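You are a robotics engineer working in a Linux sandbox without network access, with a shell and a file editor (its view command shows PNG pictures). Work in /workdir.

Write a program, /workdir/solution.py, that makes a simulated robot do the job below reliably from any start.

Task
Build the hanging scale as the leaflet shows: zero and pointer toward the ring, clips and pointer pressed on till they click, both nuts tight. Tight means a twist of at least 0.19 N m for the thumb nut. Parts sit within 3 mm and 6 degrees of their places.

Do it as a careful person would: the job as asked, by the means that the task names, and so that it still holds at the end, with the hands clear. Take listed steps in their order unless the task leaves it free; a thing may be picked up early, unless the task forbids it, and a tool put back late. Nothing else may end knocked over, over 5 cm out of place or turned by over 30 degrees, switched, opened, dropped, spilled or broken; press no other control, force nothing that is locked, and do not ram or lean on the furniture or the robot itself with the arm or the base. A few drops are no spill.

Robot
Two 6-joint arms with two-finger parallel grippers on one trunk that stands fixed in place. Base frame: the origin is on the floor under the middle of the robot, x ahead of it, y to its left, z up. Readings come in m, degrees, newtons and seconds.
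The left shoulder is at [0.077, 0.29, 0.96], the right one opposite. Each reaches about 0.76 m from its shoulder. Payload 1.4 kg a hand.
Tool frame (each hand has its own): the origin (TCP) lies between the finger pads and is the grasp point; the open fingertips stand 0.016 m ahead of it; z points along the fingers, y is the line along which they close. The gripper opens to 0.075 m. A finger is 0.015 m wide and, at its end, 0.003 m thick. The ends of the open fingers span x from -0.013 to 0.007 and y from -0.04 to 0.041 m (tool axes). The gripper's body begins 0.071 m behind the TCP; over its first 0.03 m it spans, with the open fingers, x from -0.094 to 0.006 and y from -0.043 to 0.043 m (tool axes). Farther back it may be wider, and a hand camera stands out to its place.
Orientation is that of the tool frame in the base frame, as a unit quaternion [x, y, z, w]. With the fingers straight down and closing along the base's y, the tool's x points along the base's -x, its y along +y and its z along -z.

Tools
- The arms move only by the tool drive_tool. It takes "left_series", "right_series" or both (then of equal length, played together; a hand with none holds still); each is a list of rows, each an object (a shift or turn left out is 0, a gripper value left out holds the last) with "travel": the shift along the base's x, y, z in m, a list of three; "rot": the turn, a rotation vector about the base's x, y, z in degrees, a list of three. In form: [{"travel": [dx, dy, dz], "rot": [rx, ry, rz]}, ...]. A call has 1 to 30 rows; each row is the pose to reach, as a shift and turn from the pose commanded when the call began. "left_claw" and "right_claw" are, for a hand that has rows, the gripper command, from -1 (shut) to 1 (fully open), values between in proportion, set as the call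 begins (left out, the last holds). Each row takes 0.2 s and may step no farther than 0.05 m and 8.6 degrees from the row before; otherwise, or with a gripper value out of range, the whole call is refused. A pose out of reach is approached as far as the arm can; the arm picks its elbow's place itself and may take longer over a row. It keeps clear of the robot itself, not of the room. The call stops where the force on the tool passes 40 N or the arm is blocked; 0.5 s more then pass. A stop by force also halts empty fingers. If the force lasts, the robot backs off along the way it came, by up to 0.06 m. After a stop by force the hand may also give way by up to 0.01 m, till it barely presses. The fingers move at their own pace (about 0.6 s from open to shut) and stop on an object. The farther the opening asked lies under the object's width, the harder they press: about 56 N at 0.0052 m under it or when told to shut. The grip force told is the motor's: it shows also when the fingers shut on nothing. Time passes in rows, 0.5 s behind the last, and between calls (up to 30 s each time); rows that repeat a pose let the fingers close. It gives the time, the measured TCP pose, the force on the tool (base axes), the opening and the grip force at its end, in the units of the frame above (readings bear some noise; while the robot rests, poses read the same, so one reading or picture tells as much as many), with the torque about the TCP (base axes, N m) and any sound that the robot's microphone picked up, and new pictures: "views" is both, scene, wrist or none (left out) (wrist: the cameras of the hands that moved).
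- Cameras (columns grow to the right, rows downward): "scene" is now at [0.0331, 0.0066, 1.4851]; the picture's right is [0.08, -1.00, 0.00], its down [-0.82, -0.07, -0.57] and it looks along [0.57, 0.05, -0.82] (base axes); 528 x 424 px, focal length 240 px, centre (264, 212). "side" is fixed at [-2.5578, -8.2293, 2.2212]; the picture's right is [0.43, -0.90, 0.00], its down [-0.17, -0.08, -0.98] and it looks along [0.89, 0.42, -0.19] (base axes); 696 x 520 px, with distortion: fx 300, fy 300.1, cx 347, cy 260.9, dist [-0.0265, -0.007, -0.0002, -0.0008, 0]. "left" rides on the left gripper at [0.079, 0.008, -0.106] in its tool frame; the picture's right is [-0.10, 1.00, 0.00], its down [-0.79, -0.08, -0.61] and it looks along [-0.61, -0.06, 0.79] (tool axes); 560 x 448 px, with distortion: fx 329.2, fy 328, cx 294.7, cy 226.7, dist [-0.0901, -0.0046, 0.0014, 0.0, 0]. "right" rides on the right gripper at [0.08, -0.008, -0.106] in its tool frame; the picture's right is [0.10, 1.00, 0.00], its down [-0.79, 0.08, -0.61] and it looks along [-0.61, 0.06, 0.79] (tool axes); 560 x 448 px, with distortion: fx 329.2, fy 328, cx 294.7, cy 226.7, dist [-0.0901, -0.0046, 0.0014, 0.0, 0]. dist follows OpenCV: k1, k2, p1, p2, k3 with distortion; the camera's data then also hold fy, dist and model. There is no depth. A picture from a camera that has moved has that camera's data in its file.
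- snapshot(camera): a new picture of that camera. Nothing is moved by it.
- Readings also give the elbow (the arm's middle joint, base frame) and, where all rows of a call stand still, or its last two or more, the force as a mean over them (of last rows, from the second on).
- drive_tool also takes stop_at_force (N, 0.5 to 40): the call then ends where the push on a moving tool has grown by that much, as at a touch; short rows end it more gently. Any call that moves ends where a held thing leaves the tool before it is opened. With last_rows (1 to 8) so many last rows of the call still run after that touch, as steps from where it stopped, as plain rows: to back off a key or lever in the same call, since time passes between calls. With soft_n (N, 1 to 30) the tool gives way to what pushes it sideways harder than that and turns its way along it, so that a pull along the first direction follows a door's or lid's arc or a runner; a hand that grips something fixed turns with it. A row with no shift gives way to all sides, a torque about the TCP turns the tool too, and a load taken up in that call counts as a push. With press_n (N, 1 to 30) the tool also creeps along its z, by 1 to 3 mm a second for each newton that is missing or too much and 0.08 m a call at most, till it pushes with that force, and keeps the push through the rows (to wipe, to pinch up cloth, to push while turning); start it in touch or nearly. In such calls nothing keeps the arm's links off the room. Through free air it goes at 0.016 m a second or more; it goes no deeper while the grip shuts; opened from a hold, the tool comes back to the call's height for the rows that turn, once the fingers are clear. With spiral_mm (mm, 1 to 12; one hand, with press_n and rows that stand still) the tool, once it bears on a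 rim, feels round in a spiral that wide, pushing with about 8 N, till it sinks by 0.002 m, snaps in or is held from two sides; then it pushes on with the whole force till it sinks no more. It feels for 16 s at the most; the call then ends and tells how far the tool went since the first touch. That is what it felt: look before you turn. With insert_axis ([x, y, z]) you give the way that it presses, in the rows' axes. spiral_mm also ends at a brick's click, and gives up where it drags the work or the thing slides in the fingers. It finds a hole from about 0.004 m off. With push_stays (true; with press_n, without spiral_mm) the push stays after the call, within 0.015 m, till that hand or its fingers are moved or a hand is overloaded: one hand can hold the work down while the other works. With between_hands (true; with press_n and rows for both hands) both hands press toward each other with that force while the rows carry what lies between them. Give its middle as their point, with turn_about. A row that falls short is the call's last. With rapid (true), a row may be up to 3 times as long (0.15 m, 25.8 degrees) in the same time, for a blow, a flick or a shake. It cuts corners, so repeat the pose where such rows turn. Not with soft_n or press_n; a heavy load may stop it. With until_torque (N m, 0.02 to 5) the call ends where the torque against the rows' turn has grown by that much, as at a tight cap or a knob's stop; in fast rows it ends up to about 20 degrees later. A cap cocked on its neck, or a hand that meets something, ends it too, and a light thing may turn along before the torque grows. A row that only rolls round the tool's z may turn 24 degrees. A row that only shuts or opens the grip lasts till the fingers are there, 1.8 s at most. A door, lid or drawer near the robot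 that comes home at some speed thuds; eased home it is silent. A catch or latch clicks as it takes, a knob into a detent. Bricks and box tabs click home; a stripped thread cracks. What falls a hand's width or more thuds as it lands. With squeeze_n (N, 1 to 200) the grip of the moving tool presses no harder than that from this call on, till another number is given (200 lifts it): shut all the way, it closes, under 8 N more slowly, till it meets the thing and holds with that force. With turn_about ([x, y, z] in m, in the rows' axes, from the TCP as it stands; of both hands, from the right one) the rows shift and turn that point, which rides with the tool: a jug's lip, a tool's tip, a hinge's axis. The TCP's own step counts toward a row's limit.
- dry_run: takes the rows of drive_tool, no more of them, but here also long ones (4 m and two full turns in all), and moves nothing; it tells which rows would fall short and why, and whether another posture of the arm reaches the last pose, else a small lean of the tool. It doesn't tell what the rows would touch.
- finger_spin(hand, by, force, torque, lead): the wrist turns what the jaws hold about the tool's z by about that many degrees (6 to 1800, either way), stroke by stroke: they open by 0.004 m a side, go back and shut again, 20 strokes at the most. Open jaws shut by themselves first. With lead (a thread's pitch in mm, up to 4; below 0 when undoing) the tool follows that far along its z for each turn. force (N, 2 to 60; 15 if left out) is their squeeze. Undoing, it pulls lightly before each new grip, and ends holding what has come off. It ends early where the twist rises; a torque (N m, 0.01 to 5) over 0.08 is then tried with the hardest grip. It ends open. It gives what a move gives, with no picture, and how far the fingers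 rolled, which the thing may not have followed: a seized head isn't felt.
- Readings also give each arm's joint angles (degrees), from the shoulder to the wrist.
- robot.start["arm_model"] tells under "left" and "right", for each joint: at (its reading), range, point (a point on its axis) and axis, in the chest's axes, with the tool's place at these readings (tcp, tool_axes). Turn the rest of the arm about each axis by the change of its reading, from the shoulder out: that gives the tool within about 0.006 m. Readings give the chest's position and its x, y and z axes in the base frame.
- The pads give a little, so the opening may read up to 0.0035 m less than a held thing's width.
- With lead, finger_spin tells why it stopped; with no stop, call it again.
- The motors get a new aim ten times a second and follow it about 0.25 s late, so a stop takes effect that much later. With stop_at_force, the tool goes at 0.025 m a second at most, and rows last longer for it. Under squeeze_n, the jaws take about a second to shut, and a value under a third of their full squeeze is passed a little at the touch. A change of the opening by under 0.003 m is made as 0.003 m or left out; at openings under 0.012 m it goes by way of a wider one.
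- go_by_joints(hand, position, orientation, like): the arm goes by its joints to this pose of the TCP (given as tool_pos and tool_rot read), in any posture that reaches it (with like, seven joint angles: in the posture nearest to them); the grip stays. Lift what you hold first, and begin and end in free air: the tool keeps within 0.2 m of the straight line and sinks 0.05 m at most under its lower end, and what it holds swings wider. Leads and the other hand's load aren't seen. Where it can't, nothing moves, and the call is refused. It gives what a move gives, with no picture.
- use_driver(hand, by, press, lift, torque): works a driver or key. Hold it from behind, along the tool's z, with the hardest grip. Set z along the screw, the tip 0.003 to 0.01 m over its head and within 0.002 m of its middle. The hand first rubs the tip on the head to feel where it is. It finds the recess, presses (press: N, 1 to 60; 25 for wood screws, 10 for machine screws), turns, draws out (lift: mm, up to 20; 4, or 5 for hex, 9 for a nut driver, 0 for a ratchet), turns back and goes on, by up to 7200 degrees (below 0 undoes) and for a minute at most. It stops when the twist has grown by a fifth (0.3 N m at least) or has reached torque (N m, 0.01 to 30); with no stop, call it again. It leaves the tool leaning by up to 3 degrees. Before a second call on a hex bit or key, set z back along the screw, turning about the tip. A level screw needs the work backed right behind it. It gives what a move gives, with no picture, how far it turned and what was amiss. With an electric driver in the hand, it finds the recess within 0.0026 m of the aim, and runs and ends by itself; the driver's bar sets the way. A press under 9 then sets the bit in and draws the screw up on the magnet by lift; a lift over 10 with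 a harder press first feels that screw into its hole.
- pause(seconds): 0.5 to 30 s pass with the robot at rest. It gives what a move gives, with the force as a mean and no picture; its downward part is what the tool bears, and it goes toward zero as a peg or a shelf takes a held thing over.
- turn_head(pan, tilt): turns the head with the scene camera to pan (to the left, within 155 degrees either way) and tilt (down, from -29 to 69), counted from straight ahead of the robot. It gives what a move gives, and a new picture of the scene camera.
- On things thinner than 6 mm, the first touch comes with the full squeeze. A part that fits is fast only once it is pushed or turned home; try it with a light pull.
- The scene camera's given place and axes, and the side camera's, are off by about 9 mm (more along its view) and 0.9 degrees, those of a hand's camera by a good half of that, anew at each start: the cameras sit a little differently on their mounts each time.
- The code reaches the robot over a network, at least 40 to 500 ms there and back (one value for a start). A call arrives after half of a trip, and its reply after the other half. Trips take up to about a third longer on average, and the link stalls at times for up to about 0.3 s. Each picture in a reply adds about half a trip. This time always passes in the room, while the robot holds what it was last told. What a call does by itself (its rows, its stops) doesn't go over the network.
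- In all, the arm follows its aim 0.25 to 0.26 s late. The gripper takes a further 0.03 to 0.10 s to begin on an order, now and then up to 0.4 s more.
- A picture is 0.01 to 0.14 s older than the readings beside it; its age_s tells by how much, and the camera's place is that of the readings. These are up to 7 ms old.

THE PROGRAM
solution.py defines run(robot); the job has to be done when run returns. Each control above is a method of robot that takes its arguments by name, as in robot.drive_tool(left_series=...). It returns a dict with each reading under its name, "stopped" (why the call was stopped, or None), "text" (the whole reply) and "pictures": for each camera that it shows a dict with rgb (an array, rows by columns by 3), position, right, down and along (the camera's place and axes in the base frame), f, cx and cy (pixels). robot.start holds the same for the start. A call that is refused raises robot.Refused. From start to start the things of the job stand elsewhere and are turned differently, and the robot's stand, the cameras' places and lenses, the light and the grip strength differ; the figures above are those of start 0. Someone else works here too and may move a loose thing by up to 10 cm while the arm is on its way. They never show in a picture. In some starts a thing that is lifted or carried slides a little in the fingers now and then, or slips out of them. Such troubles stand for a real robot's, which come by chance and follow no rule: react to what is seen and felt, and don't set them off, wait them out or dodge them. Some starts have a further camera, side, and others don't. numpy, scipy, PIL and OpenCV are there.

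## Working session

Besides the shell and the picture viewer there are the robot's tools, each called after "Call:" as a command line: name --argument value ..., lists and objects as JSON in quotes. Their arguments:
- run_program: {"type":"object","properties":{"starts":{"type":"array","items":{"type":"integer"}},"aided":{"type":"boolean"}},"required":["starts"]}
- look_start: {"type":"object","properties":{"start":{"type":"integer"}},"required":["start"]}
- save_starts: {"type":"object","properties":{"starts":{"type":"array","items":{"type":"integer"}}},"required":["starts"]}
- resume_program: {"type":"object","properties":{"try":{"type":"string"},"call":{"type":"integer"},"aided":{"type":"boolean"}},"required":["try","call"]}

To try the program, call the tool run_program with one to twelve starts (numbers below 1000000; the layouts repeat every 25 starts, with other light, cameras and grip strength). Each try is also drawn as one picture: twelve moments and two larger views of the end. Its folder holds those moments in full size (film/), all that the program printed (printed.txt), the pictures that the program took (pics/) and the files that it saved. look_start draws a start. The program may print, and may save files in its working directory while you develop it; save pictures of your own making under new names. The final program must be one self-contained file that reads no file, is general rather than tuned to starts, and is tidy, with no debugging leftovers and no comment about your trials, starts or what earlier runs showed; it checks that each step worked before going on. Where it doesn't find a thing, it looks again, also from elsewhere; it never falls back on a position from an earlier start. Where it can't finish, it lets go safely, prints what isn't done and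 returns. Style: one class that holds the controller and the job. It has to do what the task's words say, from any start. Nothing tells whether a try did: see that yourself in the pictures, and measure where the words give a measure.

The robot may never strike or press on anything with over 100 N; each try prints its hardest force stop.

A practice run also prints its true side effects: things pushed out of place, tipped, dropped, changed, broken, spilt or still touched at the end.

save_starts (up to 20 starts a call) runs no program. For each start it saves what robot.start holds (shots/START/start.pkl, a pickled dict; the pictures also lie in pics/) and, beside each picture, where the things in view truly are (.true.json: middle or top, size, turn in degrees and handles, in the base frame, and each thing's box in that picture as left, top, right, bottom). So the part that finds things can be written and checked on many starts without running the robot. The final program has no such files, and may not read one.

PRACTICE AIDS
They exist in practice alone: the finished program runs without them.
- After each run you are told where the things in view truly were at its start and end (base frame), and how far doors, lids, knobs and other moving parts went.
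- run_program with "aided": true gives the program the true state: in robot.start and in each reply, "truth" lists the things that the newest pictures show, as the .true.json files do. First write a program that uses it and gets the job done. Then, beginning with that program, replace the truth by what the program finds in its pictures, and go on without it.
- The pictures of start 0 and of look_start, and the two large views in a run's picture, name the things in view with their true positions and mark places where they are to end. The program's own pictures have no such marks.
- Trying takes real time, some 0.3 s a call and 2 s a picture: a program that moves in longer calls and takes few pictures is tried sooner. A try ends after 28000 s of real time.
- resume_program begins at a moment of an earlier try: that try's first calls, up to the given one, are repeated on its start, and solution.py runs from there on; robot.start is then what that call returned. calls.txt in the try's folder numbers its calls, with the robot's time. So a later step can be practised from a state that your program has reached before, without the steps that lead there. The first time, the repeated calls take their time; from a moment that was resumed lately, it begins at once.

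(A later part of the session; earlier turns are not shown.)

```bash
cd /workdir && cat src/p4.py
```

```text
# ---------------------------------------------------------------- the robot and its job

SIGHT = np.array([-np.sin(19 * DEG), 0, np.cos(19 * DEG)])  # from a hand's camera, clear of the fingertips
LOOKS = np.array([turn('z', way) @ turn('y', -pitch) @ DOWN @ turn('z', roll)
                  for way in range(-90, 91, 15) for pitch in range(-20, 51, 10) for roll in (-50, -25, 0, 25, 50)])
PRODS = np.array([turn('z', way) @ turn('y', -pitch) @ DOWN @ turn('z', roll) for way in range(-45, 46, 15)
                  for pitch in (0, 15, 30, 40, 44, 47, 50, 53, 56, 60) for roll in range(-90, 91, 15)])
STIFFNESS = np.array([255, 255, 255, 14, 14, 10])  # of the joints, in N m a radian
JOINT_DOUBT = np.array([0.6, 0.6, 0.6, 3.5, 2, 3]) * DEG
CHAIN = np.eye(6) + np.pad(np.tril(np.ones((3, 3)), -1), (1, 2))  # a link's pitch takes in the errors of those before it
AHEAD = frame((0.33, 0, 0.05)) @ DOWN  # from an arm's root: about here its readings tell the tool's place best
SHUT, SPARE = 4 * MM, 11 * MM  # the opening for looking, and how much wider than a part the fingers come down
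GAZE = unit(np.array([-0.079, 0, 0.116]))  # from a hand's camera to its fingertips
GRIP, WIDE = 19 * MM, 44 * MM  # how high over a nut's seat the fingertips turn it, and their opening between strokes
SPINS = frame(GRIP * UP) @ turn('z', np.arange(0, -360, -7.5)) @ DOWN @ frame(-TIP)  # tool poses on a nut, clockwise
STROKES = (16, 12, 8, 6)  # how many of them a stroke may go through
PITCH, THREAD = 1 * MM, 5.8 * MM
TWISTS = (0.2, 0.32, 0.26, 0.21)  # N m that end a fast stroke, then slow ones; the fingers may slip sooner. A nut needs 0.19
SKEW = {'hook bar': 1.3, 'hanger': 1.3, 'dial': 2.5, 'pointer': 2.5}  # degrees past which a part is turned true again
ASKEW = 25 * DEG  # a part that is turned farther than this from what was planned is planned for anew
DEPTH = 4 * MM  # how far a held part may lie behind or before where its size in the picture puts it
SAG = 4 * DEG  # a cover that droops farther than this is not held firmly
PROBES = np.mgrid[-16:17, -16:17, :1].reshape(3, -1).T * MM / 4  # where a pin may be, from where it was seen
STOPOVER, CLEARING = 4, 3  # the costs of putting a part down on the way, and of moving one out of the way
CHART = MAP_CORNER + CELL * np.stack(np.meshgrid(*[np.arange(1.5, n, 4) for n in MAP_SIZE], indexing='ij'), -1)


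class Mishap(Exception):
    """A step went wrong in a way that another try may mend."""


class ScaleBuilder:
    def __init__(self, robot):
        self.robot, self.now, self.heard = robot, robot.start, ''
        self.given_root, self.root, self.given_mount, self.mount, self.finger_fit, self.offsets = {}, {}, {}, {}, {}, {}
        for hand in HANDS:
            joints = robot.start['arm_model'][hand]['point']
            self.root[hand] = self.given_root[hand] = np.array([*joints[0][:2], joints[1][2]]) + robot.start['chest position']
            self.mount[hand] = self.given_mount[hand] = inv(self.read(hand)) @ make_view(robot.start['pictures'][hand])['read']
            self.offsets[hand] = np.zeros(6)
        self.bench = 0.74  # a bench's usual height, till it is measured
        self.things, self.marks, self.sightings, self.views, self.site, self.kept = [], [], [], [], None, []
        self.edge, self.tall = np.float32(CHART[[0, 0, -1, -1], [0, -1, -1, 0]]), np.zeros(MAP_SIZE, bool)
        self.top, self.unseen = np.ones((2, *CHART.shape[:2]), bool)
        self.counts = {material: np.zeros(CHART.shape[:2]) for material in ('bench', 'wood', 'paper')}
        self.grasps, self.seats = {kind: make_grasps(kind) for kind in PINCHES}, {}

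    # ------------------------------------------------------------ where things are

    def read(self, hand):
        return frame(self.now[hand + '_tool_pos'], Rot.from_quat(self.now[hand + '_tool_rot']).as_matrix())

    def opening(self, hand):
        return self.now[hand + '_grip_width']

    def angles(self, hand, reading):
        return arm_angles(self.given_root[hand], reading)[0]

    def corrected(self, hand, reading):
        return arm_pose(self.root[hand], self.angles(hand, reading) + self.offsets[hand])

    def as_read(self, hand, T):
        return arm_pose(self.given_root[hand], arm_angles(self.root[hand], T)[0] - self.offsets[hand])

    def tool(self, hand):
        return self.corrected(hand, self.read(hand))

    def add(self, kind, T):
        self.things.append(dict(kind=kind, T=T, hand=None, hold=None, seat=None, misses=0, drawn=[], felt=False))
        return self.things[-1]

    def all(self, kind):
        return [thing for thing in self.things if thing['kind'] == kind]

    @property
    def case(self):
        return self.all('case')[0]

    def loose(self):
        return [thing for thing in self.things if thing['kind'] in SEATS and thing['seat'] is None]

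    def forget(self, thing):
        self.things = [t for t in self.things if t is not thing]

    def pose(self, thing):
        if thing['hand']:
            return self.tool(thing['hand']) @ thing['hold']
        return thing['T'] if thing['seat'] is None else self.pose(self.case) @ thing['seat']

    def carried(self, thing):
        return thing['hand'] or thing['seat'] is not None and self.case['hand']

    def terrain(self, without=(), caution=1):
        """The heights of all that stands on the bench; with caution, also of what may stand there."""
        standing = [t for t in self.things if not self.carried(t)
                    and not any(t is w or w['kind'] == 'case' and t['seat'] is not None for w in without)]
        unknown = max([0] + [POINTS[kind][:, 2].max() + 0.008 for kind, n in KIT.items() if len(self.all(kind)) < n])
        H = height_map([(SHAPES[t['kind']], self.pose(t)) for t in standing], self.bench + caution * unknown)
        H[self.tall] = self.bench + caution * 0.25
        return H

    # ------------------------------------------------------------ moving

    def call(self, name, **arguments):
        self.now = getattr(self.robot, name)(**arguments)
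        self.heard += ''.join(line for line in self.now['text'].splitlines() if line.startswith('heard'))
        return self.now

    def strain(self, hand, T):
        """How awkward tool poses are for an arm; inf where it can't take them."""
        q, stretch = arm_angles(self.root[hand], T)
        way, upper, fore, pitch, swing, roll = np.moveaxis(np.degrees(q - self.offsets[hand]), -1, 0)
        wrist, roll = np.abs(fore - pitch - 13.8), np.abs(roll)
        can = (stretch < 0.513) & (upper - fore > 14) & (upper - fore < 145) & (wrist < 85) & (roll < 115)
        ahead = (T[..., 0, :3] @ BULK.T).min(-1) + T[..., 0, 3]  # of the robot's own body
        can &= (np.abs(swing) < 75) & (np.abs(way) < 95) & (ahead > 0.183)
        excess = (stretch - 0.45) / 0.04, (roll - 95) / 18, (wrist - 72) / 12, (0.25 - stretch) / 0.05, (0.205 - ahead) / 0.015
        cost = sum(np.maximum(x, 0) ** 2 for x in excess)
        return np.where(can, cost, np.inf)

    def within_reach(self, hand, T):
        """Poses drawn in toward the shoulder as far as the elbow needs."""
        q = arm_angles(self.root[hand], T)[0]
        lack = np.maximum(14 * DEG - (q[..., 1] - q[..., 2]), 0) / 2
        q[..., 1] += lack
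        q[..., 2] -= lack
        return arm_pose(self.root[hand], q)

    def drive(self, hand, path, opening=None, **options):
        """Leads the tool through true poses. Tells whether it went on to the end."""
        goals = [self.read(hand)]
        for goal in self.as_read(hand, np.array(path)):
            x = gap(goals[-1], goal)
            goals.extend([goal] if length(x[:3]) < 0.049 and length(x[3:]) < 8.5 * DEG else self.straight(goals[-1], goal))
        if opening is not None:
            options[hand + '_claw'] = float(np.clip(opening / 0.0375 - 1, -1, 1))
        for i in range(1, len(goals), 30):
            steps = gap(goals[i - 1], np.array(goals[i:i + 30]))
            rows = [dict(travel=s[:3].tolist(), rot=np.degrees(s[3:]).tolist()) for s in steps]
            if self.call('drive_tool', **{hand + '_series': rows}, **options)['stopped']:
                return False
        return True

    def bear(self, hand, path, point, force):
        """Leads the tool along a path while a point of it pushes with a force. The soft joints get the lead that this takes."""
        q = arm_angles(self.root[hand], np.array([path[0]] * 6 + list(path) + [path[-1]] * 4))[0]
        places = (arm_pose(self.root[hand], q[:, None] + 1e-4 * np.c_[np.zeros(6), CHAIN].T) @ np.r_[point, 1])[..., :3]
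        lead = (places[:, 1:] - places[:, :1]) / 1e-4 @ force / STIFFNESS @ CHAIN.T
        share = np.r_[np.arange(1, 7) / 6, np.ones(len(path)), np.arange(3, -1, -1) / 4]
        self.drive(hand, arm_pose(self.root[hand], q + share[:, None] * lead))

    def straight(self, start, goal, step=0.025):
        x = gap(start, goal)
        n = int(max(length(x[:3]) / step, length(x[3:]) / (5 * DEG))) + 1
        x = np.outer(np.arange(1, n + 1) / n, x)
        return frame(start[:3, 3] + x[:, :3], Rot.from_rotvec(x[:, 3:]).as_matrix() @ start[:3, :3])

    def swing(self, hand, start, goal, step):
        """A path on which all joints turn evenly."""
        a, b = arm_angles(self.root[hand], np.array([start, goal]))[0]
        fine = arm_pose(self.root[hand], np.linspace(a, b, 41))
        x = gap(fine[:-1], fine[1:])
        rows = np.r_[0, np.cumsum(np.maximum(length(x[:, :3]) / step, length(x[:, 3:]) / (6.5 * DEG)))]
        u = np.interp(np.linspace(0, rows[-1], int(rows[-1]) + 2), rows, np.linspace(0, 1, 41))
        return arm_pose(self.root[hand], a + u[:, None] * (b - a))

    def slide_to(self, hand, goal, step=0.025, **options):
        return self.drive(hand, self.within_reach(hand, self.straight(self.tool(hand), goal, step)), **options)

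    def settle(self, hand, goal, close=0.5 * MM, tries=4):
        """Goes straight to a pose, and corrects till the readings agree."""
        for _ in range(tries):
            x = gap(self.tool(hand), goal)
            if length(x[:2]) < close and abs(x[2]) < 1.5 * close and length(x[3:]) < close / 0.06:
                break
            if not self.slide_to(hand, goal):
                raise Mishap('the hand met something, or lost its load')

    def load(self, hand):
        """Points of what a hand carries, in its tool's frame; lowered by as much as they may droop."""
        tool = self.tool(hand)
        loads = [carry(self.pose(t), FLESH[t['kind']]) for t in self.things if self.carried(t) == hand]
        return [carry(inv(tool), p - np.outer(0.1 * length(p[:, :2] - tool[:2, 3]), UP)) for p in loads]

    def travel(self, hand, goal, opening=None):
        """Goes to a pose through free air: up as far as needed, over, and down."""
        H, start, load = cv2.dilate(self.terrain(), disc(8)), self.tool(hand), self.load(hand)
        points = np.vstack([gripper_points(w) for w in {self.opening(hand), opening or self.opening(hand)}] + load)
        step = 0.022 if load else 0.035
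        for level in min(start[2, 3], goal[2, 3]) + np.arange(0, 0.2, 0.012):
            a, b = [raised(T, max(0, level - T[2, 3])) for T in (start, goal)]
            over = self.swing(hand, *self.within_reach(hand, np.array([a, b])), step)
            if clearance(H, self.swing(hand, over[0], over[-1], 0.008), points).min() > 0.014:
                break
        up = self.straight(start, a, step) if a[2, 3] > start[2, 3] + MM else over[:0]
        down = [b, *self.straight(b, goal, step)] if b[2, 3] > goal[2, 3] + MM else []
        if not self.drive(hand, self.within_reach(hand, np.array([*up, *over, *down, goal])), opening):
            self.slide_to(hand, raised(self.tool(hand), 0.03))
            raise Mishap('the arm met something on its way, or lost its load')

    def park(self, hand, lift=0):
        side = np.sign(self.root[hand][1])
        rest = frame(self.root[hand] + (0.17, side * 0.13, lift)) @ turn('z', side * 35) @ DOWN
        if length(gap(self.tool(hand), rest)[:3]) > 0.025:
            self.travel(hand, rest)

    def make_way(self, hand):
        self.park(HANDS[1 - HANDS.index(hand)])

    # ------------------------------------------------------------ looking

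    def look(self, hand):
        """A view from a hand's camera, or from the head's if there is no hand."""
        view = make_view(self.robot.snapshot(camera=hand or 'scene')['pictures'][hand or 'scene'])
        view.update(hand=hand)
        if hand:
            view.update(fingers=finger_solids(hand, self.opening(hand)), reading=view['read'] @ inv(self.given_mount[hand]))
        return view

    def camera(self, view):
        return self.corrected(view['hand'], view['reading']) @ self.mount[view['hand']] if view['hand'] else view['read']

    def scenery(self, view, without=()):
        """All that a view may show, as solids with their poses in the camera's frame. The fingers come first."""
        to_camera = inv(self.camera(view))
        scene = [(view['fingers'], inv(self.mount[view['hand']]))] if view['hand'] else []
        return scene + [(SHAPES[t['kind']], to_camera @ self.pose(t)) for t in self.things if not any(t is w for w in without)]

    def see(self, view, thing, errors, search=0, guess=None, near=None):
        """Fits a thing, or what is near a point of it, to a view; errors is what doubt() takes. Finds a pose in the base frame."""
        kind, C, T = thing['kind'], self.camera(view), self.pose(thing) if guess is None else guess
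        seated = [t for t in self.things if t['seat'] is not None] if kind == 'case' else []
        solids = SHAPES[kind] + [s for t in seated for s in moved(SHAPES[t['kind']], t['seat'])]
        others = self.scenery(view, [thing] + seated)
        if near is not None:
            others.append(([s for s in solids if length(s['centre'] - near) > 0.035], inv(C) @ T))
            solids = [s for s in solids if length(s['centre'] - near) <= 0.035]
        found = fit(view, solids, inv(C) @ T, doubt(T, *errors), others, (8, 5, 3, 2) if search > 10 else (4, 3, 2), search)
        headed = HEADINGS[kind](view, found['T']) if kind == 'clip' or kind in HEADINGS and errors[3] >= 2 else None
        if headed is not None and headed is not found['T']:
            turned = fit(view, solids, headed, doubt(T, 1, errors[1] / 2, errors[2] / 2, 2), others, (4, 3, 2))
            found = found if kind == 'cover' and turned['share'] < found['share'] - 0.02 else turned
        return dict(found, seen=found['T'], T=C @ found['T'], headed=headed is not None)

    def better(self, view, thing, found, guesses, errors, search, margin):
        """The best of the fits from these guesses, if it beats the one found before by a margin; else that one."""
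        return max([found] + [self.see(view, thing, errors, search, guess) for guess in guesses],
                   key=lambda f: f['share'] + margin * (f is found))

    def vantages(self, hand, target, distance):
        """Tool poses from which a hand's camera sees a point, and their costs."""
        tools = self.facing(hand, target) @ LOOKS
        tools[:, :3, 3] = target - tools[:, :3, :3] @ (self.mount[hand][:3, 3] + distance * SIGHT)
        cost = self.strain(hand, tools) + 6 * (1 + (tools[:, :3, :3] @ SIGHT)[:, 2])
        tools, cost = tools[np.isfinite(cost)], cost[np.isfinite(cost)]
        free = clearance(cv2.dilate(self.terrain(), disc(12)), tools, gripper_points(SHUT)) > 0.02
        return tools[free], cost[free]

    def look_at(self, hand, target, distance, unlike=(), novelty=1.5):
        """A view of a point with shut fingers, from a posture unlike those of the given views; None if there is none."""
        tools, cost = self.vantages(hand, np.array(target), distance)
        if not len(tools):
            return None
        earlier = [self.angles(hand, view['reading']) for view in unlike if view['hand'] == hand]
        if earlier:
            q = arm_angles(self.root[hand], tools)[0]
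            cost = cost - novelty * length((q[:, None] - earlier) * (2, 2, 2, 2, 2, 1)).min(1)
        self.make_way(hand)
        self.travel(hand, tools[cost.argmin()], SHUT)
        return self.look(hand)

    # ------------------------------------------------------------ learning the errors of the arms and cameras

    def find_fingers(self, view):
        """Tells from the open fingers how a hand's camera truly sits."""
        hand = view['hand']
        given = self.given_mount[hand]
        A = np.kron(np.eye(2), given[:3, :3])
        A[:3, 3:] = np.cross(given[:3, 3], given[:3, :3].T).T
        spread = A @ np.diag(np.square([0.004, 0.004, 0.005, 0.006, 0.006, 0.006])) @ A.T
        found = max((fit(view, view['fingers'], inv(given), spread, (), (10, 6, 4, 3, 2), 40, frame(UP * z) @ inv(given))
                     for z in (-0.008, 0, 0.008)), key=lambda found: found['share'])
        if found['share'] > 0.65:
            self.finger_fit[hand], self.mount[hand] = found, inv(found['T'])
        return hand in self.finger_fit

    def mark_case(self, height):
        """Begins to use the case, where it stands this high over the bench, as a mark to measure the arms by."""
        self.marks.append(dict(height=height, place=np.r_[self.case['T'][:2, 3], heading(self.case['T']) * DEG]))

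    def note_case(self, view, found):
        noise = 4 * found['cov'] + doubt(found['T'], 0.8, 0.8, 0.2, 0.2)
        self.sightings.append(dict(hand=view['hand'], q=self.angles(view['hand'], view['reading']), seen=found['seen'],
                                   weight=np.linalg.inv(np.linalg.cholesky(noise)), mark=len(self.marks) - 1))

    def calibrate(self):
        """Finds the errors of the arms and cameras, the bench's height and the marks that agree with all sightings."""
        side, mark, q, seen, weight = [np.array([HANDS.index(s[k]) if k == 'hand' else s[k] for s in self.sightings])
                                       for k in ('hand', 'mark', 'q', 'seen', 'weight')]
        given, places = np.array([self.given_root[h] for h in HANDS]), np.array([m['place'] for m in self.marks])
        fingers = np.array([self.finger_fit[h]['T'] for h in HANDS])
        slack = np.array([np.linalg.cholesky(2 * self.finger_fit[h]['cov']) for h in HANDS])
        heights, ahead = np.array([m['height'] for m in self.marks]), arm_angles(np.zeros(3), AHEAD)[0]

        def unpack(x):
            arms, place = x[:30].reshape(2, 15), places + x[31:].reshape(-1, 3) * (0.01, 0.01, 0.05)
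            offsets, bench = (arms[:, :6] * JOINT_DOUBT) @ CHAIN.T, self.bench + 0.01 * x[30]
            roots = given + AHEAD[:3, 3] - arm_pose(np.zeros(3), ahead + offsets)[:, :3, 3] + 3 * MM * arms[:, 6:9]
            mounts = inv(fingers @ twist((slack @ arms[:, 9:, None])[..., 0]))
            marks = frame(np.c_[place[:, :2], bench + heights]) @ turn('z', np.degrees(place[:, 2]))
            return offsets, roots, mounts, bench, place, marks

        def misses(x):
            offsets, roots, mounts, _, _, marks = unpack(x)
            miss = untwist(inv(arm_pose(roots[side], q + offsets[side]) @ mounts[side] @ seen) @ marks[mark])
            miss = (weight @ miss[..., None])[..., 0]
            return np.r_[(miss / (1 + (miss ** 2).mean(1, keepdims=True) / 3) ** 0.4).ravel(), x[:30], x[30:] / 10]

        *arms, self.bench, place, marks = unpack(least_squares(misses, np.zeros(31 + places.size), max_nfev=25).x)
        self.offsets, self.root, self.mount = [dict(zip(HANDS, x)) for x in arms]
        self.case['T'] = marks[-1]
        for m, p in zip(self.marks, place):
            m['place'] = p
```

```bash
cd /workdir && sed -n 1,60p src/p3.py && cat src/p8.py
```

```text
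# ---------------------------------------------------------------- the arm and its gripper

SHOULDER, UPPER, FORE, WRIST = 0.02, 0.264, 0.2523, 0.074
WRIST_CENTRE = np.array([-0.0437, 0, -0.1665])
BULK = np.array([(x, k * y, z) for x, y, z in ((105, 23, -115), (-97, 47, -54), (-95, 60, -200), (0, 40, 16)) for k in (1, -1)]) * MM
TIP = np.array([0.0013, 0, 0.016])
FINGER = np.array([(16, -4, 2.9), (7.3, -12.9, 4.3), (-9.6, -24.3, 7.2), (-52, -53, 24.6)])  # z, back edge, thickness
DOWN = turn('y', 180)
UP = np.array([0, 0, 1.0])


def arm_angles(root, T):
    """For tool poses: the arm's heading, the pitch of its three links, the wrist's swing and roll; and its stretch."""
    X, Z = T[..., :3, 0], T[..., :3, 2]
    W = T[..., :3, 3] + T[..., :3, :3] @ WRIST_CENTRE - root
    out = unit(W * (1, 1, 0))
    side = np.cross(UP, out)
    pitch = np.arctan2(Z[..., 2], (Z * out).sum(-1))
    cos, sin = np.cos(pitch), np.sin(pitch)
    axis = out * sin[..., None] - UP * cos[..., None]
    roll = np.arctan2((np.cross(axis, X) * Z).sum(-1), (axis * X).sum(-1))
    r, h = np.hypot(W[..., 0], W[..., 1]) - SHOULDER - WRIST * cos, W[..., 2] - WRIST * sin
    stretch, slope = np.hypot(r, h), np.arctan2(h, r)
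    upper = slope + np.arccos(np.clip((stretch ** 2 + UPPER ** 2 - FORE ** 2) / (2 * stretch * UPPER), -1, 1))
    fore = slope - np.arccos(np.clip((stretch ** 2 + FORE ** 2 - UPPER ** 2) / (2 * stretch * FORE), -1, 1))
    swing = np.arcsin(np.clip((Z * side).sum(-1), -1, 1))
    return np.stack([np.arctan2(W[..., 1], W[..., 0]), upper, fore, pitch, swing, roll], -1), stretch


def arm_pose(root, q):
    cos, sin = np.cos(q)[..., None], np.sin(q)[..., None]
    out = cos[..., 0, :] * (1, 0, 0) + sin[..., 0, :] * (0, 1, 0)
    upper, fore, link = [out * cos[..., k, :] + UP * sin[..., k, :] for k in (1, 2, 3)]
    side = np.cross(UP, out)
    Z, axis = link * cos[..., 4, :] + side * sin[..., 4, :], np.cross(side, link)
    X = axis * cos[..., 5, :] + np.cross(Z, axis) * sin[..., 5, :]
    R = np.stack([X, np.cross(Z, X), Z], -1)
    return frame(root + SHOULDER * out + UPPER * upper + FORE * fore + WRIST * link - R @ WRIST_CENTRE, R)


def slant(T, way):
    """The angle between a direction in a tool's frame and straight down."""
    return np.degrees(np.arccos(np.clip(-T[..., 2, :3] @ way, -1, 1)))


def finger_solids(hand, opening):
    half, k = opening / MM / 2, 1 if hand == 'left' else -1
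    solids = both_sides(lambda k: [
        hull([(x, k * (half + y), z) for z, back, thick in FINGER[i:i + 2] for x in (6.6, back) for y in (0.2, thick)], 'hand')
        for i in range(3)] + [box(-70, 7, k * half, k * (half + 25), -64, -52, 'hand', False)])
    return solids + [box(-40, 8, k * (half + 25), k * (half - 38), -75, -62, 'hand', False),
                     box(-60, 3, -45, 45, -100, -72, 'hand', False)]


def crate(x0, x1, y0, y1, z0, z1, step):
    """Points on the faces of a box."""
    axes = [np.linspace(a, b, int(np.ceil(abs(b - a) / step)) + 1) for a, b in ((x0, x1), (y0, y1), (z0, z1))]
    p = np.stack(np.meshgrid(*axes), -1).reshape(-1, 3)
    return p[(p[:, :2] == (x0, y0)).any(1) | (p[:, :2] == (x1, y1)).any(1) | (z0 != z1) & ((p[:, 2] == z0) | (p[:, 2] == z1))]

    # ------------------------------------------------------------ fitting the parts

    def fitted(self, kind, index):
        """The part that sits in a seat; None if there is none."""
        return next((t for t in self.all(kind) if t['seat'] is not None and length(gap(t['seat'], SEATS[kind][index])[:2]) < 0.02), None)

    def check_case(self, view, spin=2, felt=False, stud=None):
        """Corrects the case's pose by a view, but not its height once that was felt; most closely at a stud, if given."""
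        rise, lean = (0.05, 0.05) if felt else (2, 0.5)
        found = self.see(view, self.case, (3, rise, lean, spin), 8)
        if found['share'] < 0.55:
            found = self.better(view, self.case, found, [self.case['T']], (6, 1.5 * rise, 2 * lean, 2 * spin), 25, 0)
        if found['share'] < 0.64 and spin > 1:
            turned = self.better(view, self.case, found, found['T'] @ turn('z', [5, -5, 10, -10]), (3, rise, lean, 3), 8, 0.08)
            found = turned if turned['count'] > 1.16 * found['count'] else found
        if found['share'] < 0.4 and felt and spin > 1:
            return self.check_case(view, spin, False, stud)
        if found['share'] < 0.35:
            return False
        self.case['T'] = found['T']
        if stud is not None:
            self.check_stud(view, stud[:3, 3])
        return True

    def check_stud(self, view, stud):
        """Corrects the case's pose by what shows around a stud. A miss across the ear is taken as a turn of the case."""
        T, found = self.case['T'], self.see(view, self.case, (1.5, 0.05, 0.02, 0.02), near=stud)
        if found['share'] < 0.6:
            wide = self.see(view, self.case, (6, 0.05, 0.02, 0.02), 30, near=stud)
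            found = wide if wide['share'] > found['share'] + 0.1 else found
        if found['share'] > 0.45:
            x, y, _ = carry(inv(T) @ found['T'], stud)
            self.case['T'] = found['T'] @ frame(stud) @ turn('z', np.degrees(np.arctan(y / x))) @ frame(-stud)

    def offset(self, thing, seat, aside=False):
        """How a held part lies off its seat, by a picture that shows both. Unless it is aside, a wide part hides much of the case."""
        kind, view = thing['kind'], self.look(thing['hand'])
        if not self.check_hold(thing, view):
            raise Mishap(f'the {kind} has slipped')
        spin, hidden = 0.02 if kind in BULKY and not aside else 2, kind == 'dial' and not aside
        if not self.check_case(view, spin, thing['felt'] or hidden, seat if kind == 'nut' else None) and not hidden or self.near_edge():
            raise Mishap('the case has moved')
        x = gap(self.case['T'] @ seat, self.pose(thing))
        if length(x[3:]) > ASKEW:
            raise Mishap(f'the {kind} is held the wrong way')
        return x

    def approach(self, thing, seat, height):
        """Carries a part to a height over its seat. The dial is first held beside it, so that the case shows well."""
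        hand = thing['hand']
        if thing['kind'] == 'dial':
            tools = raised(self.case['T'] @ seat, height + 0.005) @ inv(thing['hold']) @ frame(np.outer((1, -1), (0, 0.06, 0)))
            self.travel(hand, tools[self.strain(hand, tools).argmin()])
            self.offset(thing, seat, True)
        self.travel(hand, raised(self.case['T'] @ seat, height) @ inv(thing['hold']))
        self.aim(thing, seat, height, 1.5 * MM)

    def aim(self, thing, seat, height, close):
        """Brings a held part to a height over its seat."""
        hand, size = thing['hand'], np.abs(POINTS[thing['kind']][:, :2]).max()
        for _ in range(5):
            x = np.r_[height * UP, 0, 0, 0] - self.offset(thing, seat)
            straight = length(x[3:5]) < 1.2 * DEG and abs(x[5]) * size < 1.5 * close
            if straight and length(x[:2]) < close and abs(x[2]) < 2 * MM:
                break
            goal = frame(x[:3]) @ self.tool(hand) if straight else raised(self.case['T'] @ seat, height) @ inv(thing['hold'])
            self.settle(hand, goal, 0.7 * close, 3)

    def gauge(self, thing, seat):
        """Touches the cover's rim with a held nut, to learn just how high the nut is."""
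        rim = rim_by(seat)
        self.travel(thing['hand'], raised(self.case['T'] @ rim, 0.02) @ inv(thing['hold']))
        self.aim(thing, rim, 0.014, 1.5 * MM)
        self.press(thing['hand'], 3, 0.02)
        thing['felt'] = True
        self.reckon(thing, self.pose(thing)[2, 3] - self.offset(thing, rim)[2])
        self.lift(thing['hand'], 0.008)

    def next_try(self, thing, missed, bias=0):
        """The likeliest shift of a seat after its pin was missed at these shifts. A view errs most along its own direction."""
        way = self.sight(thing) * (1, 1, 0) @ self.case['T'][:3, :3]
        spread = np.linalg.inv(np.eye(3) * (1.1 * MM) ** 2 + np.outer(way, way) * (3 * MM) ** 2)
        off = PROBES + bias * way
        chance = np.exp(-0.5 * (off @ spread * off).sum(1))
        for shift in missed:
            chance *= 1 - 0.6 * np.exp(-(length(PROBES[:, :2] - shift[:2]) / (1.3 * MM)) ** 4)
        return frame(PROBES[chance.argmax()])

    def insert(self, thing, seat):
        """Lowers a held part onto its seat. Where it bears on a pin's top instead, it is aimed anew or felt into place."""
        hand, kind, missed = thing['hand'], thing['kind'], []
        gates = np.array(GATES[kind]) * MM - seat[2, 3]
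        top, gate = max(gates[0] + 0.012, 0.072 - seat[2, 3]), gates[0]
        on = gates[-1] * (0.75 if kind == 'pinion' else 0.5)
        for attempt in range(12):
            if attempt % (3 if kind == 'dial' else 12) == 0:
                self.approach(thing, seat, top)
            goal, hover = self.next_try(thing, missed) @ seat, gate + (4 if thing['felt'] else 6) * MM
            self.settle(hand, raised(self.case['T'] @ goal, hover) @ inv(thing['hold']), MM, 2)
            self.aim(thing, goal, hover, 0.6 * MM)
            self.press(hand, 4, hover)
            x = self.offset(thing, seat)
            if attempt % 2 and kind != 'nut' and x[2] > (on if kind == 'pinion' else min(on, 6 * MM)) and length(x[:2]) < 4 * MM:
                self.press(hand, 7, 0, spiral_mm=3)
                x = self.offset(thing, seat)
            if kind == 'nut' and x[2] < -2.5 * MM:
                raise Mishap('the nut has gone down beside its stud')
            if length(x[:2]) > 5 * MM:
                gate = gates[0]
            elif x[2] < on and length(x[:2]) < 4 * MM:
                return
            else:
                before, gate, thing['felt'] = gate, gates[np.abs(gates - x[2]).argmin()], True
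                self.reckon(thing, self.pose(thing)[2, 3] + np.clip(gate - x[2], -3 * MM, 3 * MM) * (kind != 'nut'))
                if gate != before:
                    missed = []
                elif attempt or kind == 'nut':
                    missed += [gap(seat, goal), gap(seat, inv(self.case['T']) @ self.pose(thing))]
            self.lift(hand, gate + 4 * MM - x[2])
        raise Mishap(f'the {kind} does not go on')

    def cap(self, cover, seat):
        """Sets the cover on: first the ear that is held, with the other one high; then that one is swept over its stud."""
        hand, side, missed = cover['hand'], np.sign(inv(cover['hold'])[0, 3]), []
        ears, nudge = frame(np.outer((side, -side), (0.106, 0, 0))), np.eye(4)

        def hinged(height, pitch, yaw=0):
            held = raised(self.case['T'] @ nudge @ seat, height) @ ears[0] @ turn('z', yaw) @ turn('y', side * pitch) @ ears[1]
            return held @ inv(cover['hold'])

        def misses(aside=False):
            self.offset(cover, seat, aside)
            return gap(self.case['T'] @ seat @ ears, self.pose(cover) @ ears)[:, :3] @ self.case['T'][:3, :3]

        for attempt in range(10):
            self.travel(hand, frame(self.case['T'][:3, 1] * 0.035 * (-1) ** attempt) @ hinged(0.05, 4))
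            misses(True)
            nudge = self.next_try(cover, missed, 1.5 * MM)
            self.travel(hand, hinged(0.036, 4))
            for height in (0.032, 0.025, 0.024):
                self.settle(hand, hinged(height, 4), 0.6 * MM, 3)
                if height > 0.024:
                    misses()
            self.press(hand, 4, 0.012)
            near = misses()[0]
            if near[2] < 0.012 and length(near[:2]) < 5 * MM:
                nudge = frame(near * (1, 1, 0))
                self.settle(hand, hinged(0.007, 4), MM, 2)
                u = np.linspace(0, 1, 48)
                self.drive(hand, [hinged(0.007, pitch, yaw) for pitch, yaw in zip(4 - 4.5 * u, 2 * np.sin(6 * np.pi * u))])
                self.ease(hand, self.lower(hand, hinged(0, -0.5), 2 * MM), 2 * MM)
                near, far = misses()
                if near[2] < 5 * MM and far[2] < 9 * MM and length(far[:2]) < 8 * MM:
                    return
            else:
                missed += [nudge[:3, 3], near]
            self.lift(hand, 0.032 - near[2])
        raise Mishap('the cover does not go on')

    def snap(self, thing):
        """Presses a part home till it is heard to click."""
        for force in (10, 18, 26, 26):
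            if 'snap' in self.heard or 'click' in self.heard:
                break
            self.bear(thing['hand'], [self.tool(thing['hand'])] * 4, thing['hold'][:3, 3], -force * UP)
        if 'snap' not in self.heard and 'click' not in self.heard:
            raise Mishap(f"the {thing['kind']} does not click")

    def touch_rim(self, hand, seat, stroke):
        """Touches the cover's rim with shut fingers, well beside the nut that they turn, to learn just how high it is for this arm."""
        shifts = frame((turn('z', [30, -30]) @ rim_by(seat))[:, :3, 3] - seat[:3, 3] - GRIP * UP)
        tools = (shifts @ stroke[:, None]).reshape(-1, 4, 4)
        tool = tools[(self.strain(hand, self.case['T'] @ tools) + 0.1 * np.arange(len(tools))).argmin()]
        self.travel(hand, raised(self.case['T'] @ tool, 0.035), SHUT)
        if not self.check_case(self.look(hand)):
            raise Mishap('the case has moved')
        self.settle(hand, raised(self.case['T'] @ tool, 0.01), MM, 2)
        self.press(hand, 3, 0.015)
        rise = gap(self.case['T'] @ tool, self.tool(hand))[2] + MM / 2
        if abs(rise) > 10 * MM:
            raise Mishap("the cover's rim is not where it was seen")
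        self.case['T'] = raised(self.case['T'], rise)

    def tighten(self, index):
        """Runs a nut down its stud stroke by stroke till it is snug, then slowly turns it tight."""
        nut, seat, snug, tight = self.fitted('nut', index), SEATS['nut'][index], 0, False
        cost = np.minimum(*self.spinning(index, np.array([self.case['T'], self.site])) + np.reshape((0, 5), (2, 1, 1, 1)))
        if np.isinf(cost.min()):
            raise RuntimeError('a nut is out of reach')
        k, span, first = np.unravel_index(cost.argmin(), cost.shape)
        hand, poses = HANDS[k], seat @ np.roll(SPINS, -first, 0)[:STROKES[span] + 1]
        self.make_way(hand)
        self.touch_rim(hand, seat, poses)
        self.travel(hand, raised(self.case['T'] @ poses[0], 0.03), WIDE)
        places, pull = [], np.zeros(3)
        for stroke in range(120):
            if not self.check_case(self.look(hand), 2, True, seat) or self.near_edge():
                break
            places.append((self.case['T'] @ seat)[:3, 3] * (1, 1, 0))
            if stroke:  # a stroke tends to drag the scale along, so the next one pulls against that
                pull = pull - 0.6 * (places[-1] - places[-2]) - 0.12 * (places[-1] - places[0])
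                pull *= 0.012 / max(length(pull), 0.012)
            else:
                self.settle(hand, raised(self.case['T'] @ poses[0], 0.018), MM, 2)
            self.settle(hand, self.case['T'] @ poses[0], MM, 2)
            self.grip(hand, 0)
            if self.opening(hand) < 0.02:
                break
            path = self.case['T'] @ (seat @ turn('z', -np.arange(1.5, 16, 1.5)) @ inv(seat) @ poses[0] if snug else poses[1:])
            path[:, :3, 3] += np.outer(np.linspace(0, not snug, len(path) + 1)[1:], pull)
            resisted = not self.drive(hand, path, until_torque=TWISTS[snug])
            turned = -gap(self.case['T'] @ poses[0], self.tool(hand))[5]
            nut['seat'] = raised(seat, max(nut['seat'][2, 3] - seat[2, 3] - PITCH * turned / (2 * np.pi), -THREAD))
            if snug and resisted:
                tight = True
                break
            back = self.case['T'] @ poses[max(round(turned / (7.5 * DEG)), 0)::-1]
            back[:, :3, 3] += np.outer(np.linspace(1, 0, len(back)), gap(back[0], self.tool(hand))[:3] * (1, 1, 0)) + 6 * MM * UP
            self.drive(hand, [self.tool(hand), self.tool(hand), back[0], *back], WIDE)
            snug = (snug + 1) % len(TWISTS) if snug or resisted else 0
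        seat = raised(seat, -THREAD) if tight else nut['seat']
        nut.update(hand=hand, hold=inv(self.tool(hand)) @ self.pose(nut), seat=None)
        self.release(nut, seat, tight)
        if not tight:
            raise Mishap('a nut is not tight')

    def seat_of(self, kind, index):
        """Where a part is to go in the case. A spring goes by the pins of the two bars as they truly lie."""
        seat = SEATS[kind][index]
        if kind == 'spring':
            a, b = [carry(self.all(bar)[0]['seat'], (seat[0, 3], 0, 0)) for bar in ('hook bar', 'hanger')]
            seat = frame((*(a + b)[:2] / 2, seat[2, 3])) @ turn('z', np.degrees(np.arctan2(a[0] - b[0], b[1] - a[1])))
        return seat

    def release(self, thing, seat, fast=False):
        """Lets a part go and looks, from several sides if need be, whether it sits in its place. Gives its heading's error.

        A part that was felt or heard to be fast counts as in place in any case."""
        hand, kind = thing['hand'], thing['kind']
        self.let_go(thing)
        thing['T'] = self.case['T'] @ seat
        for again in range(4):
            view = self.glance(middle(kind, thing['T']), close_range(kind)) if again else self.look(hand)
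            if view and self.check_case(view, stud=seat if kind == 'nut' else None):
                found = self.see(view, thing, (1.5, 0.3, 0.05, 2 if kind != 'cover' else 0.3), 6, self.case['T'] @ seat)
                x = gap(self.case['T'] @ seat, found['T'])
                if found['share'] > 0.5 and length(x[:2]) < 2.4 * MM and (found['headed'] or kind != 'dial'):
                    thing['seat'], self.views = inv(self.case['T']) @ found['T'] if kind in PLAYING else seat, []
                    return x[5] / DEG
            elif again:
                self.seek_case()
                thing['T'] = self.case['T'] @ seat
        if not fast:
            self.seek(thing)
            x = gap(self.case['T'] @ seat, thing['T'])
            if kind != 'nut' or length(x[:2]) > 6 * MM or length(x[3:5]) > 12 * DEG:
                raise Mishap(f'the {kind} is not in its place')
        thing['seat'], self.views = seat, []
        return 0

    def straighten(self, thing, hand, grasp, seat):
        """Takes hold of a part on its pin again and turns it true."""
        kind = thing['kind']
        G, width = self.grasps[kind]['tool'][grasp], self.grasps[kind]['width'][grasp]
        self.make_way(hand)
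        self.travel(hand, raised(self.pose(thing) @ G, 0.03), width + 8 * MM)
        for height in (0.016, 0.012):
            self.check_case(self.look(hand))
            self.settle(hand, raised(self.pose(thing) @ G, height), 0.7 * MM, 3)
        self.lower(hand, self.pose(thing) @ G, 0)
        self.grip(hand, 0)
        thing.update(hand=hand, hold=inv(self.tool(hand)) @ self.pose(thing), seat=None, share=0.8, depth=0)
        for _ in range(2):
            error, axis = self.offset(thing, seat)[5] / DEG, frame(self.pose(thing)[:3, 3])
            self.settle(hand, axis @ turn('z', -error) @ inv(axis) @ self.tool(hand), 0.6 * MM, 2)

    def fit_part(self, kind, index):
        if np.isinf(self.seating(kind, index, self.case['T'][None]).min()):
            self.move_case([(kind, index)])
        final = self.seating(kind, index, self.case['T'][None])[0]
        thing = min((t for t in self.loose() if t['kind'] == kind), key=lambda t: self.route(t, final.min(0))[0])
        self.fetch(thing, final.min(0))
        hand, grasp, self.heard = thing['hand'], thing['grasp'], ''
        seat = alike(kind, self.seat_of(kind, index))[final[:, HANDS.index(hand), grasp].argmin()]
        if kind == 'nut':
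            self.gauge(thing, seat)
        (self.cap if kind == 'cover' else self.insert)(thing, seat)
        if kind in CLICKING:
            self.snap(thing)
        error = self.release(thing, seat, kind in CLICKING)
        for _ in range(3):
            if abs(error) > SKEW.get(kind, 180):
                self.straighten(thing, hand, grasp, seat)
                error = self.release(thing, seat, kind in CLICKING)
        if kind in SKEW and abs(error) > 5:
            raise RuntimeError(f'the {kind} does not sit straight')

    # ------------------------------------------------------------ the job

    def do_step(self, kind, index):
        self.draw_back()
        if not self.fitted(kind, index):
            self.fit_part(kind, index)
        if kind == 'nut':
            self.tighten(index)

    def empty_hands(self):
        """Puts down what the hands hold. What has fallen out of them is looked for."""
        for hand in HANDS:
            if self.now[hand + '_finger_force'] > 10 and not any(t['hand'] == hand for t in self.things):  # it grips a fitted part
                self.grip(hand, self.opening(hand) + 0.016)
                self.lift(hand, 0.04)
        for thing in [t for t in self.things if t['hand']]:
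            hand, kind = thing['hand'], thing['kind']
            stuck = not self.slide_to(hand, raised(self.tool(hand), 0.03), 0.004, stop_at_force=25)
            if stuck or self.opening(hand) < 0.7 * MM:
                self.let_go(thing)
                thing['T'] = raised(thing['T'], self.ground([thing])[cells(thing['T'][:2, 3])] - thing['T'][2, 3])
                self.seek(thing)
            elif kind == 'case':
                self.put(thing, self.site)
            else:
                k, grasp = HANDS.index(hand), thing['grasp']
                goals, costs = min(self.stopovers(kind, self.terrain()), key=lambda stop: stop[1][:, k, grasp].min())
                self.put(thing, goals[costs[:, k, grasp].argmin()])
            self.shun(thing, thing['grasp'])

    def persist(self, step, *arguments):
        """Does a step; after a mishap, gets things back in order and tries again."""
        for attempt in range(6):
            try:
                if attempt:
                    self.empty_hands()
                    self.seek_case()
                return step(*arguments)
            except Mishap as mishap:
                print(f'Trying again: {mishap}.')
        raise RuntimeError('a step failed again and again')

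    def build(self):
        left = list(ORDER)
        try:
            self.survey()
            self.persist(self.move_case, ORDER)
            while left:
                self.persist(self.do_step, *left[0])
                left.pop(0)
            print('The scale is built.')
        except (RuntimeError, Mishap, self.robot.Refused) as trouble:
            print(f'Stopped, as {trouble}. Not fitted:', ', '.join(kind for kind, _ in left))
        for step in (self.empty_hands, lambda: self.park('left'), lambda: self.park('right')):
            try:
                step()
            except (RuntimeError, Mishap, self.robot.Refused) as trouble:
                print(f'While clearing the hands, {trouble}.')
```

```bash
cd /workdir && ls runs | tail -14 && grep -l "joint 6" runs/06[345]_*/log.txt 2>/dev/null | head -30; for f in runs/06[345]_*/log.txt; do n=$(grep -c "joint 6" $f); [ $n -gt 0 ] && echo $f $n; done; cat nl.py | head -30; sed -n 1,123p src/dbg.py | grep -n "short\|note" 
```

```text
064_start169
064_start172
065_start162
065_start163
065_start164
065_start165
065_start166
065_start168
065_start170
065_start171
065_start173
065_start177
065_start181
065_start184
runs/063_start138/log.txt
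runs/063_start146/log.txt
runs/064_start157/log.txt
runs/063_start138/log.txt 10
runs/063_start146/log.txt 3
runs/064_start157/log.txt 49
# nl.py RUN from to : nut log in brief
import sys,re
L=open(f'/workdir/runs/{sys.argv[1]}/log.txt').read().split('\n'); a,b=map(int,sys.argv[2:4]); n=0
for l in L:
    m=re.search(r'(?:\[call |#|call |STOP )(\d+)',l)
    if m: n=int(m[1])
    if a<=n<=b and not l.startswith('  see') and not l.startswith('> route'):
        l=re.sub(r'\s+',' ',l); l=re.sub(r"drive_tool \{'(\w+)': ([\d.]+)\}",r'\1 \2',l); l=re.sub(r'(offset #\d+ \[ ?\S+ \S+ \S+) \S+ \S+ \S+ ?\]',r'\1]',l); print(l[:int(sys.argv[4]) if sys.argv[4:] else 120])
53:        elif s.extra(r): log('  note',s.robot.n,s.extra(r))
```

```bash
cd /workdir && grep -n "joint 6" runs/064_start157/log.txt | head -4 | cut -c1-300; grep -n "joint 6" runs/063_start138/log.txt | head -3| cut -c1-300;  grep -n "joint 6" runs/063_start146/log.txt | head -3| cut -c1-300; n=$(grep -n "joint 6" runs/064_start157/log.txt | head -1 | cut -d: -f1); sed -n $((n-12)),$((n+14))p runs/064_start157/log.txt | cut -c1-200; grep -n "def spinning" -A22 src/p6.py
```

```text
1125:  note 981 left hand out of reach, approached as far as the arm can: row 3 (row 3: joint 6 at its end (1 is at the shoulder); short by 0.004 m and 1.0 degrees)
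1131:  note 987 left hand out of reach, approached as far as the arm can: row 3 (row 3: joint 6 at its end (1 is at the shoulder); short by 0.007 m and 3.0 degrees)
1138:  note 993 left hand out of reach, approached as far as the arm can: row 3 (row 3: joint 6 at its end (1 is at the shoulder); short by 0.005 m and 3.0 degrees)
1145:  note 999 left hand out of reach, approached as far as the arm can: row 3 (row 3: joint 6 at its end (1 is at the shoulder); short by 0.005 m and 4.0 degrees)
1002:  note 831 left hand out of reach, approached as far as the arm can: row 10 (row 10: joint 6 at its end (1 is at the shoulder); short by 0.003 m and 2.0 degrees)
1004:  note 833 left hand out of reach, approached as far as the arm can: row 1 (row 1: joint 6 at its end (1 is at the shoulder); short by 0.011 m and 1.0 degrees)
1005:  note 834 left hand out of reach, approached as far as the arm can: row 1 (row 1: joint 6 at its end (1 is at the shoulder); short by 0.009 m and 1.0 degrees)
935:  note 750 left hand out of reach, approached as far as the arm can: row 5 (row 5: joint 6 at its end (1 is at the shoulder); short by 0.005 m and 2.0 degrees)
937:  note 752 left hand out of reach, approached as far as the arm can: row 1 (row 1: joint 6 at its end (1 is at the shoulder); short by 0.01 m and 1.0 degrees)
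938:  note 753 left hand out of reach, approached as far as the arm can: row 1 (row 1: joint 6 at its end (1 is at the shoulder); short by 0.007 m and 1.0 degrees)
  grip w 24.5
  call 968 drive_tool {'until_torque': 0.2} l [496.8  52.3 836.2] F [ 0.9 -1.8  4.5] w 24.3 54.0 
  see #970 l case 0.58 479 [ 0.5 -0.9 -0.  -0.  -0.  -0.6]
  see #970 l case 0.48 60 [-0.1  0.1  0.   0.  -0.  -0. ]
  see #970 l case 0.49 61 [-0.1  0.   0.   0.  -0.  -0. ]
  grip w 24.5
  call 974 drive_tool {'until_torque': 0.2} l [497.8  50.4 835.2] F [ 3.5 -2.8  2.5] w 24.5 53.9 
  see #976 l case 0.56 466 [ 1.3  1.4 -0.   0.  -0.  -1. ]
  see #976 l case 0.46 52 [-0.1 -0.1  0.   0.  -0.  -0. ]
  see #976 l case 0.44 49 [-0.1 -0.1  0.   0.  -0.  -0. ]
  grip w 24.3
  call 980 drive_tool {'until_torque': 0.2} l [499.3  50.4 835.4] F [ 7.4 -4.5  1.8] w 24.3 54.2 
  note 981 left hand out of reach, approached as far as the arm can: row 3 (row 3: joint 6 at its end (1 is at the shoulder); short by 0.004 m and 1.0 degrees)
  see #982 l case 0.57 302 [-0.4 -1.   0.  -0.  -0.  -0.8]
  see #982 l case 0.53 84 [ 0.4  0.2  0.   0.  -0.  -0. ]
  see #982 l case 0.52 83 [ 0.4  0.2  0.   0.  -0.  -0. ]
  grip w 24.7
  call 986 drive_tool {'until_torque': 0.2} l [498.9  47.8 835.2] F [ 9.3 -5.4  2.1] w 24.7 53.9 
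  note 987 left hand out of reach, approached as far as the arm can: row 3 (row 3: joint 6 at its end (1 is at the shoulder); short by 0.007 m and 3.0 degrees)
  see #988 l case 0.52 309 [ 0.6  0.9  0.   0.   0.  -1.2]
  see #988 l case 0.58 339 [ 0.4  1.1  0.   0.   0.1 -1.4]
  see #988 l case 0.56 91 [-0.   0.1  0.  -0.  -0.   0. ]
  see #988 l case 0.54 89 [-0.   0.1  0.  -0.  -0.   0. ]
  grip w 23.9
  call 992 drive_tool {'until_torque': 0.2} l [501.1  47.4 835.7] F [ 5.7 -4.4  3. ] w 24.1 54.5 
  note 993 left hand out of reach, approached as far as the arm can: row 3 (row 3: joint 6 at its end (1 is at the shoulder); short by 0.005 m and 3.0 degrees)
  see #994 l case 0.54 320 [ 0.4  0.4  0.  -0.   0.  -0.9]
50:    def spinning(self, index, cases):
51-        """The cost of turning a nut on its stud, by the case's pose, hand, length of stroke and first pose."""
52-        strain = np.stack([self.strain(hand, cases[:, None] @ SEATS['nut'][index] @ SPINS) for hand in HANDS], 1)
53-        brink = 2.0 * np.isinf(strain)
54-        return np.stack([np.mean([np.roll(strain, -k, 2) for k in range(n + 1)], 0) + 16 / n - 1
55-                         + np.roll(brink, 1, 2) + np.roll(brink, -n - 1, 2) for n in STROKES], 2)
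56-
57-    def resting(self, thing):
58-        """A thing's pose, raised if it was seen sunk in what it lies on. A round part is laid exactly on that."""
59-        kind, T = thing['kind'], thing['T']
60-        if kind not in ROUND:
61-            points = carry(T, FLESH[kind][FLESH[kind][:, 2] < MM]) if kind == 'bridge' else carry(T, POINTS[kind])
62-            sunk = np.median(self.ground()[cells(points[:, :2])] - points[:, 2]) * (kind == 'bridge')
63-            return raised(T, max(0, self.bench - points[:, 2].min(), sunk * (sunk < 10 * MM)))
64-        T = tilted(kind, T, min(ROUND[kind], key=lambda rest: abs(rest - np.arccos(T[2, 2].clip(-1, 1)) / DEG)))
65-        sunk = np.median(self.ground()[cells(footprint(kind, T))]) - carry(T, POINTS[kind])[:, 2].min()
66-        return raised(T, sunk) if -7 * MM < sunk < 12 * MM else thing['T']
67-
68-    def inward(self):
69-        """For each square of the chart, how far it lies from the bench's edge."""
70-        return cv2.distanceTransform(np.uint8(self.top), cv2.DIST_L2, 3) * 4 * CELL
71-
72-    def reaches(self, xy):
```

```bash
cd /workdir && grep -n "  note" runs/06[345]_*/log.txt | grep -v "joint 6" | sed -E 's/runs\///; s/log.txt//; s/hand out of reach, approached as far as the arm can//; s/\(1 is at the shoulder\)//' | cut -c1-220 | awk 'NR%2==1' | head -30
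```

```text
063_start137/:276:  note 262 stopped in row 5 (right hand): the held thing left the tool; the commanded pose is now the measured one
063_start137/:557:  note 572 heard: snap
063_start137/:721:  note 697 heard: snap
063_start138/:606:  note 529 heard: snap
063_start138/:1346:  note 1165 stopped in row 1 (right hand): the held thing left the tool; the commanded pose is now the measured one
063_start139/:744:  note 686 heard: snap
063_start139/:1483:  note 1339 right : row 3 (row 3: joint 4 at its end ; short by 0.006 m and 1.0 degrees)
063_start140/:603:  note 542 heard: snap
063_start140/:778:  note 694 heard: snap
063_start141/:548:  note 473 heard: snap
063_start143/:490:  note 402 heard: snap
063_start143/:880:  note 739 stopped in row 30 (right hand): the held thing left the tool; the commanded pose is now the measured one
063_start145/:610:  note 584 heard: snap
063_start145/:871:  note 799 heard: snap
063_start146/:530:  note 460 heard: snap
063_start146/:681:  note 575 left : row 30 (row 30: joint 4 at its end ; short by 0.007 m and 3.0 degrees)
063_start148/:454:  note 361 heard: snap
063_start148/:723:  note 589 heard: snap
063_start149/:630:  note 504 heard: snap
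063_start149/:803:  note 633 heard: snap
063_start149/:865:  note 670 left : row 29 (row 29: joint 4 at its end ; short by 0.009 m and 3.0 degrees)
063_start150/:579:  note 513 heard: snap
063_start150/:763:  note 665 left : row 28 (row 28: joint 4 at its end ; short by 0.012 m and 6.0 degrees)
063_start151/:509:  note 392 heard: snap
064_start152/:551:  note 468 heard: snap
064_start153/:652:  note 560 heard: snap
064_start154/:460:  note 398 heard: snap
064_start154/:771:  note 649 heard: snap
064_start156/:562:  note 449 heard: snap
064_start156/:762:  note 603 heard: snap
```

```bash
cd /workdir && grep -n "  note" runs/06[345]_*/log.txt | grep -v "joint 6\|heard\|joint 4\|left the tool" | sed -E 's/runs\///; s/log.txt//; s/hand out of reach, approached as far as the arm can//; s/\(1 is at the shoulder\)//' | cut -c1-260 | head -24
```

```text
063_start137/:341:  note 386 stopped in row 13 (left hand): the force on the tool passed its limit at 42 N (the readings are from after the stop); the commanded pose is now the measured one
064_start157/:102:  note 122 right : row 15 (row 15: the arm can't take that pose from this posture; short by 0.005 m and 6.0 degrees)
064_start169/:132:  note 145 left : row 1 (row 1: the arm can't take that pose from this posture; short by 0.0 m and 4.0 degrees)
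065_start177/:162:  note 163 left : row 14 (row 14: the arm can't take that pose from this posture; short by 0.004 m and 2.0 degrees)
065_start177/:1729:  note 1247 left : row 1 (row 1: the arm can't take that pose from this posture; short by 0.0 m and 3.0 degrees)
065_start177/:1739:  note 1259 left : row 1 (row 1: the arm can't take that pose from this posture; short by 0.0 m and 3.0 degrees)
065_start177/:1744:  note 1265 left : row 1 (row 1: the arm can't take that pose from this posture; short by 0.0 m and 3.0 degrees)
065_start177/:1750:  note 1271 left : row 1 (row 1: the arm can't take that pose from this posture; short by 0.0 m and 4.0 degrees)
065_start177/:1756:  note 1277 left : row 1 (row 1: the arm can't take that pose from this posture; short by 0.0 m and 4.0 degrees)
065_start177/:1766:  note 1289 left : row 1 (row 1: the arm can't take that pose from this posture; short by 0.0 m and 5.0 degrees)
065_start177/:1771:  note 1295 left : row 1 (row 1: the arm can't take that pose from this posture; short by 0.0 m and 5.0 degrees)
065_start177/:1781:  note 1307 left : row 1 (row 1: the arm can't take that pose from this posture; short by 0.0 m and 7.0 degrees)
```

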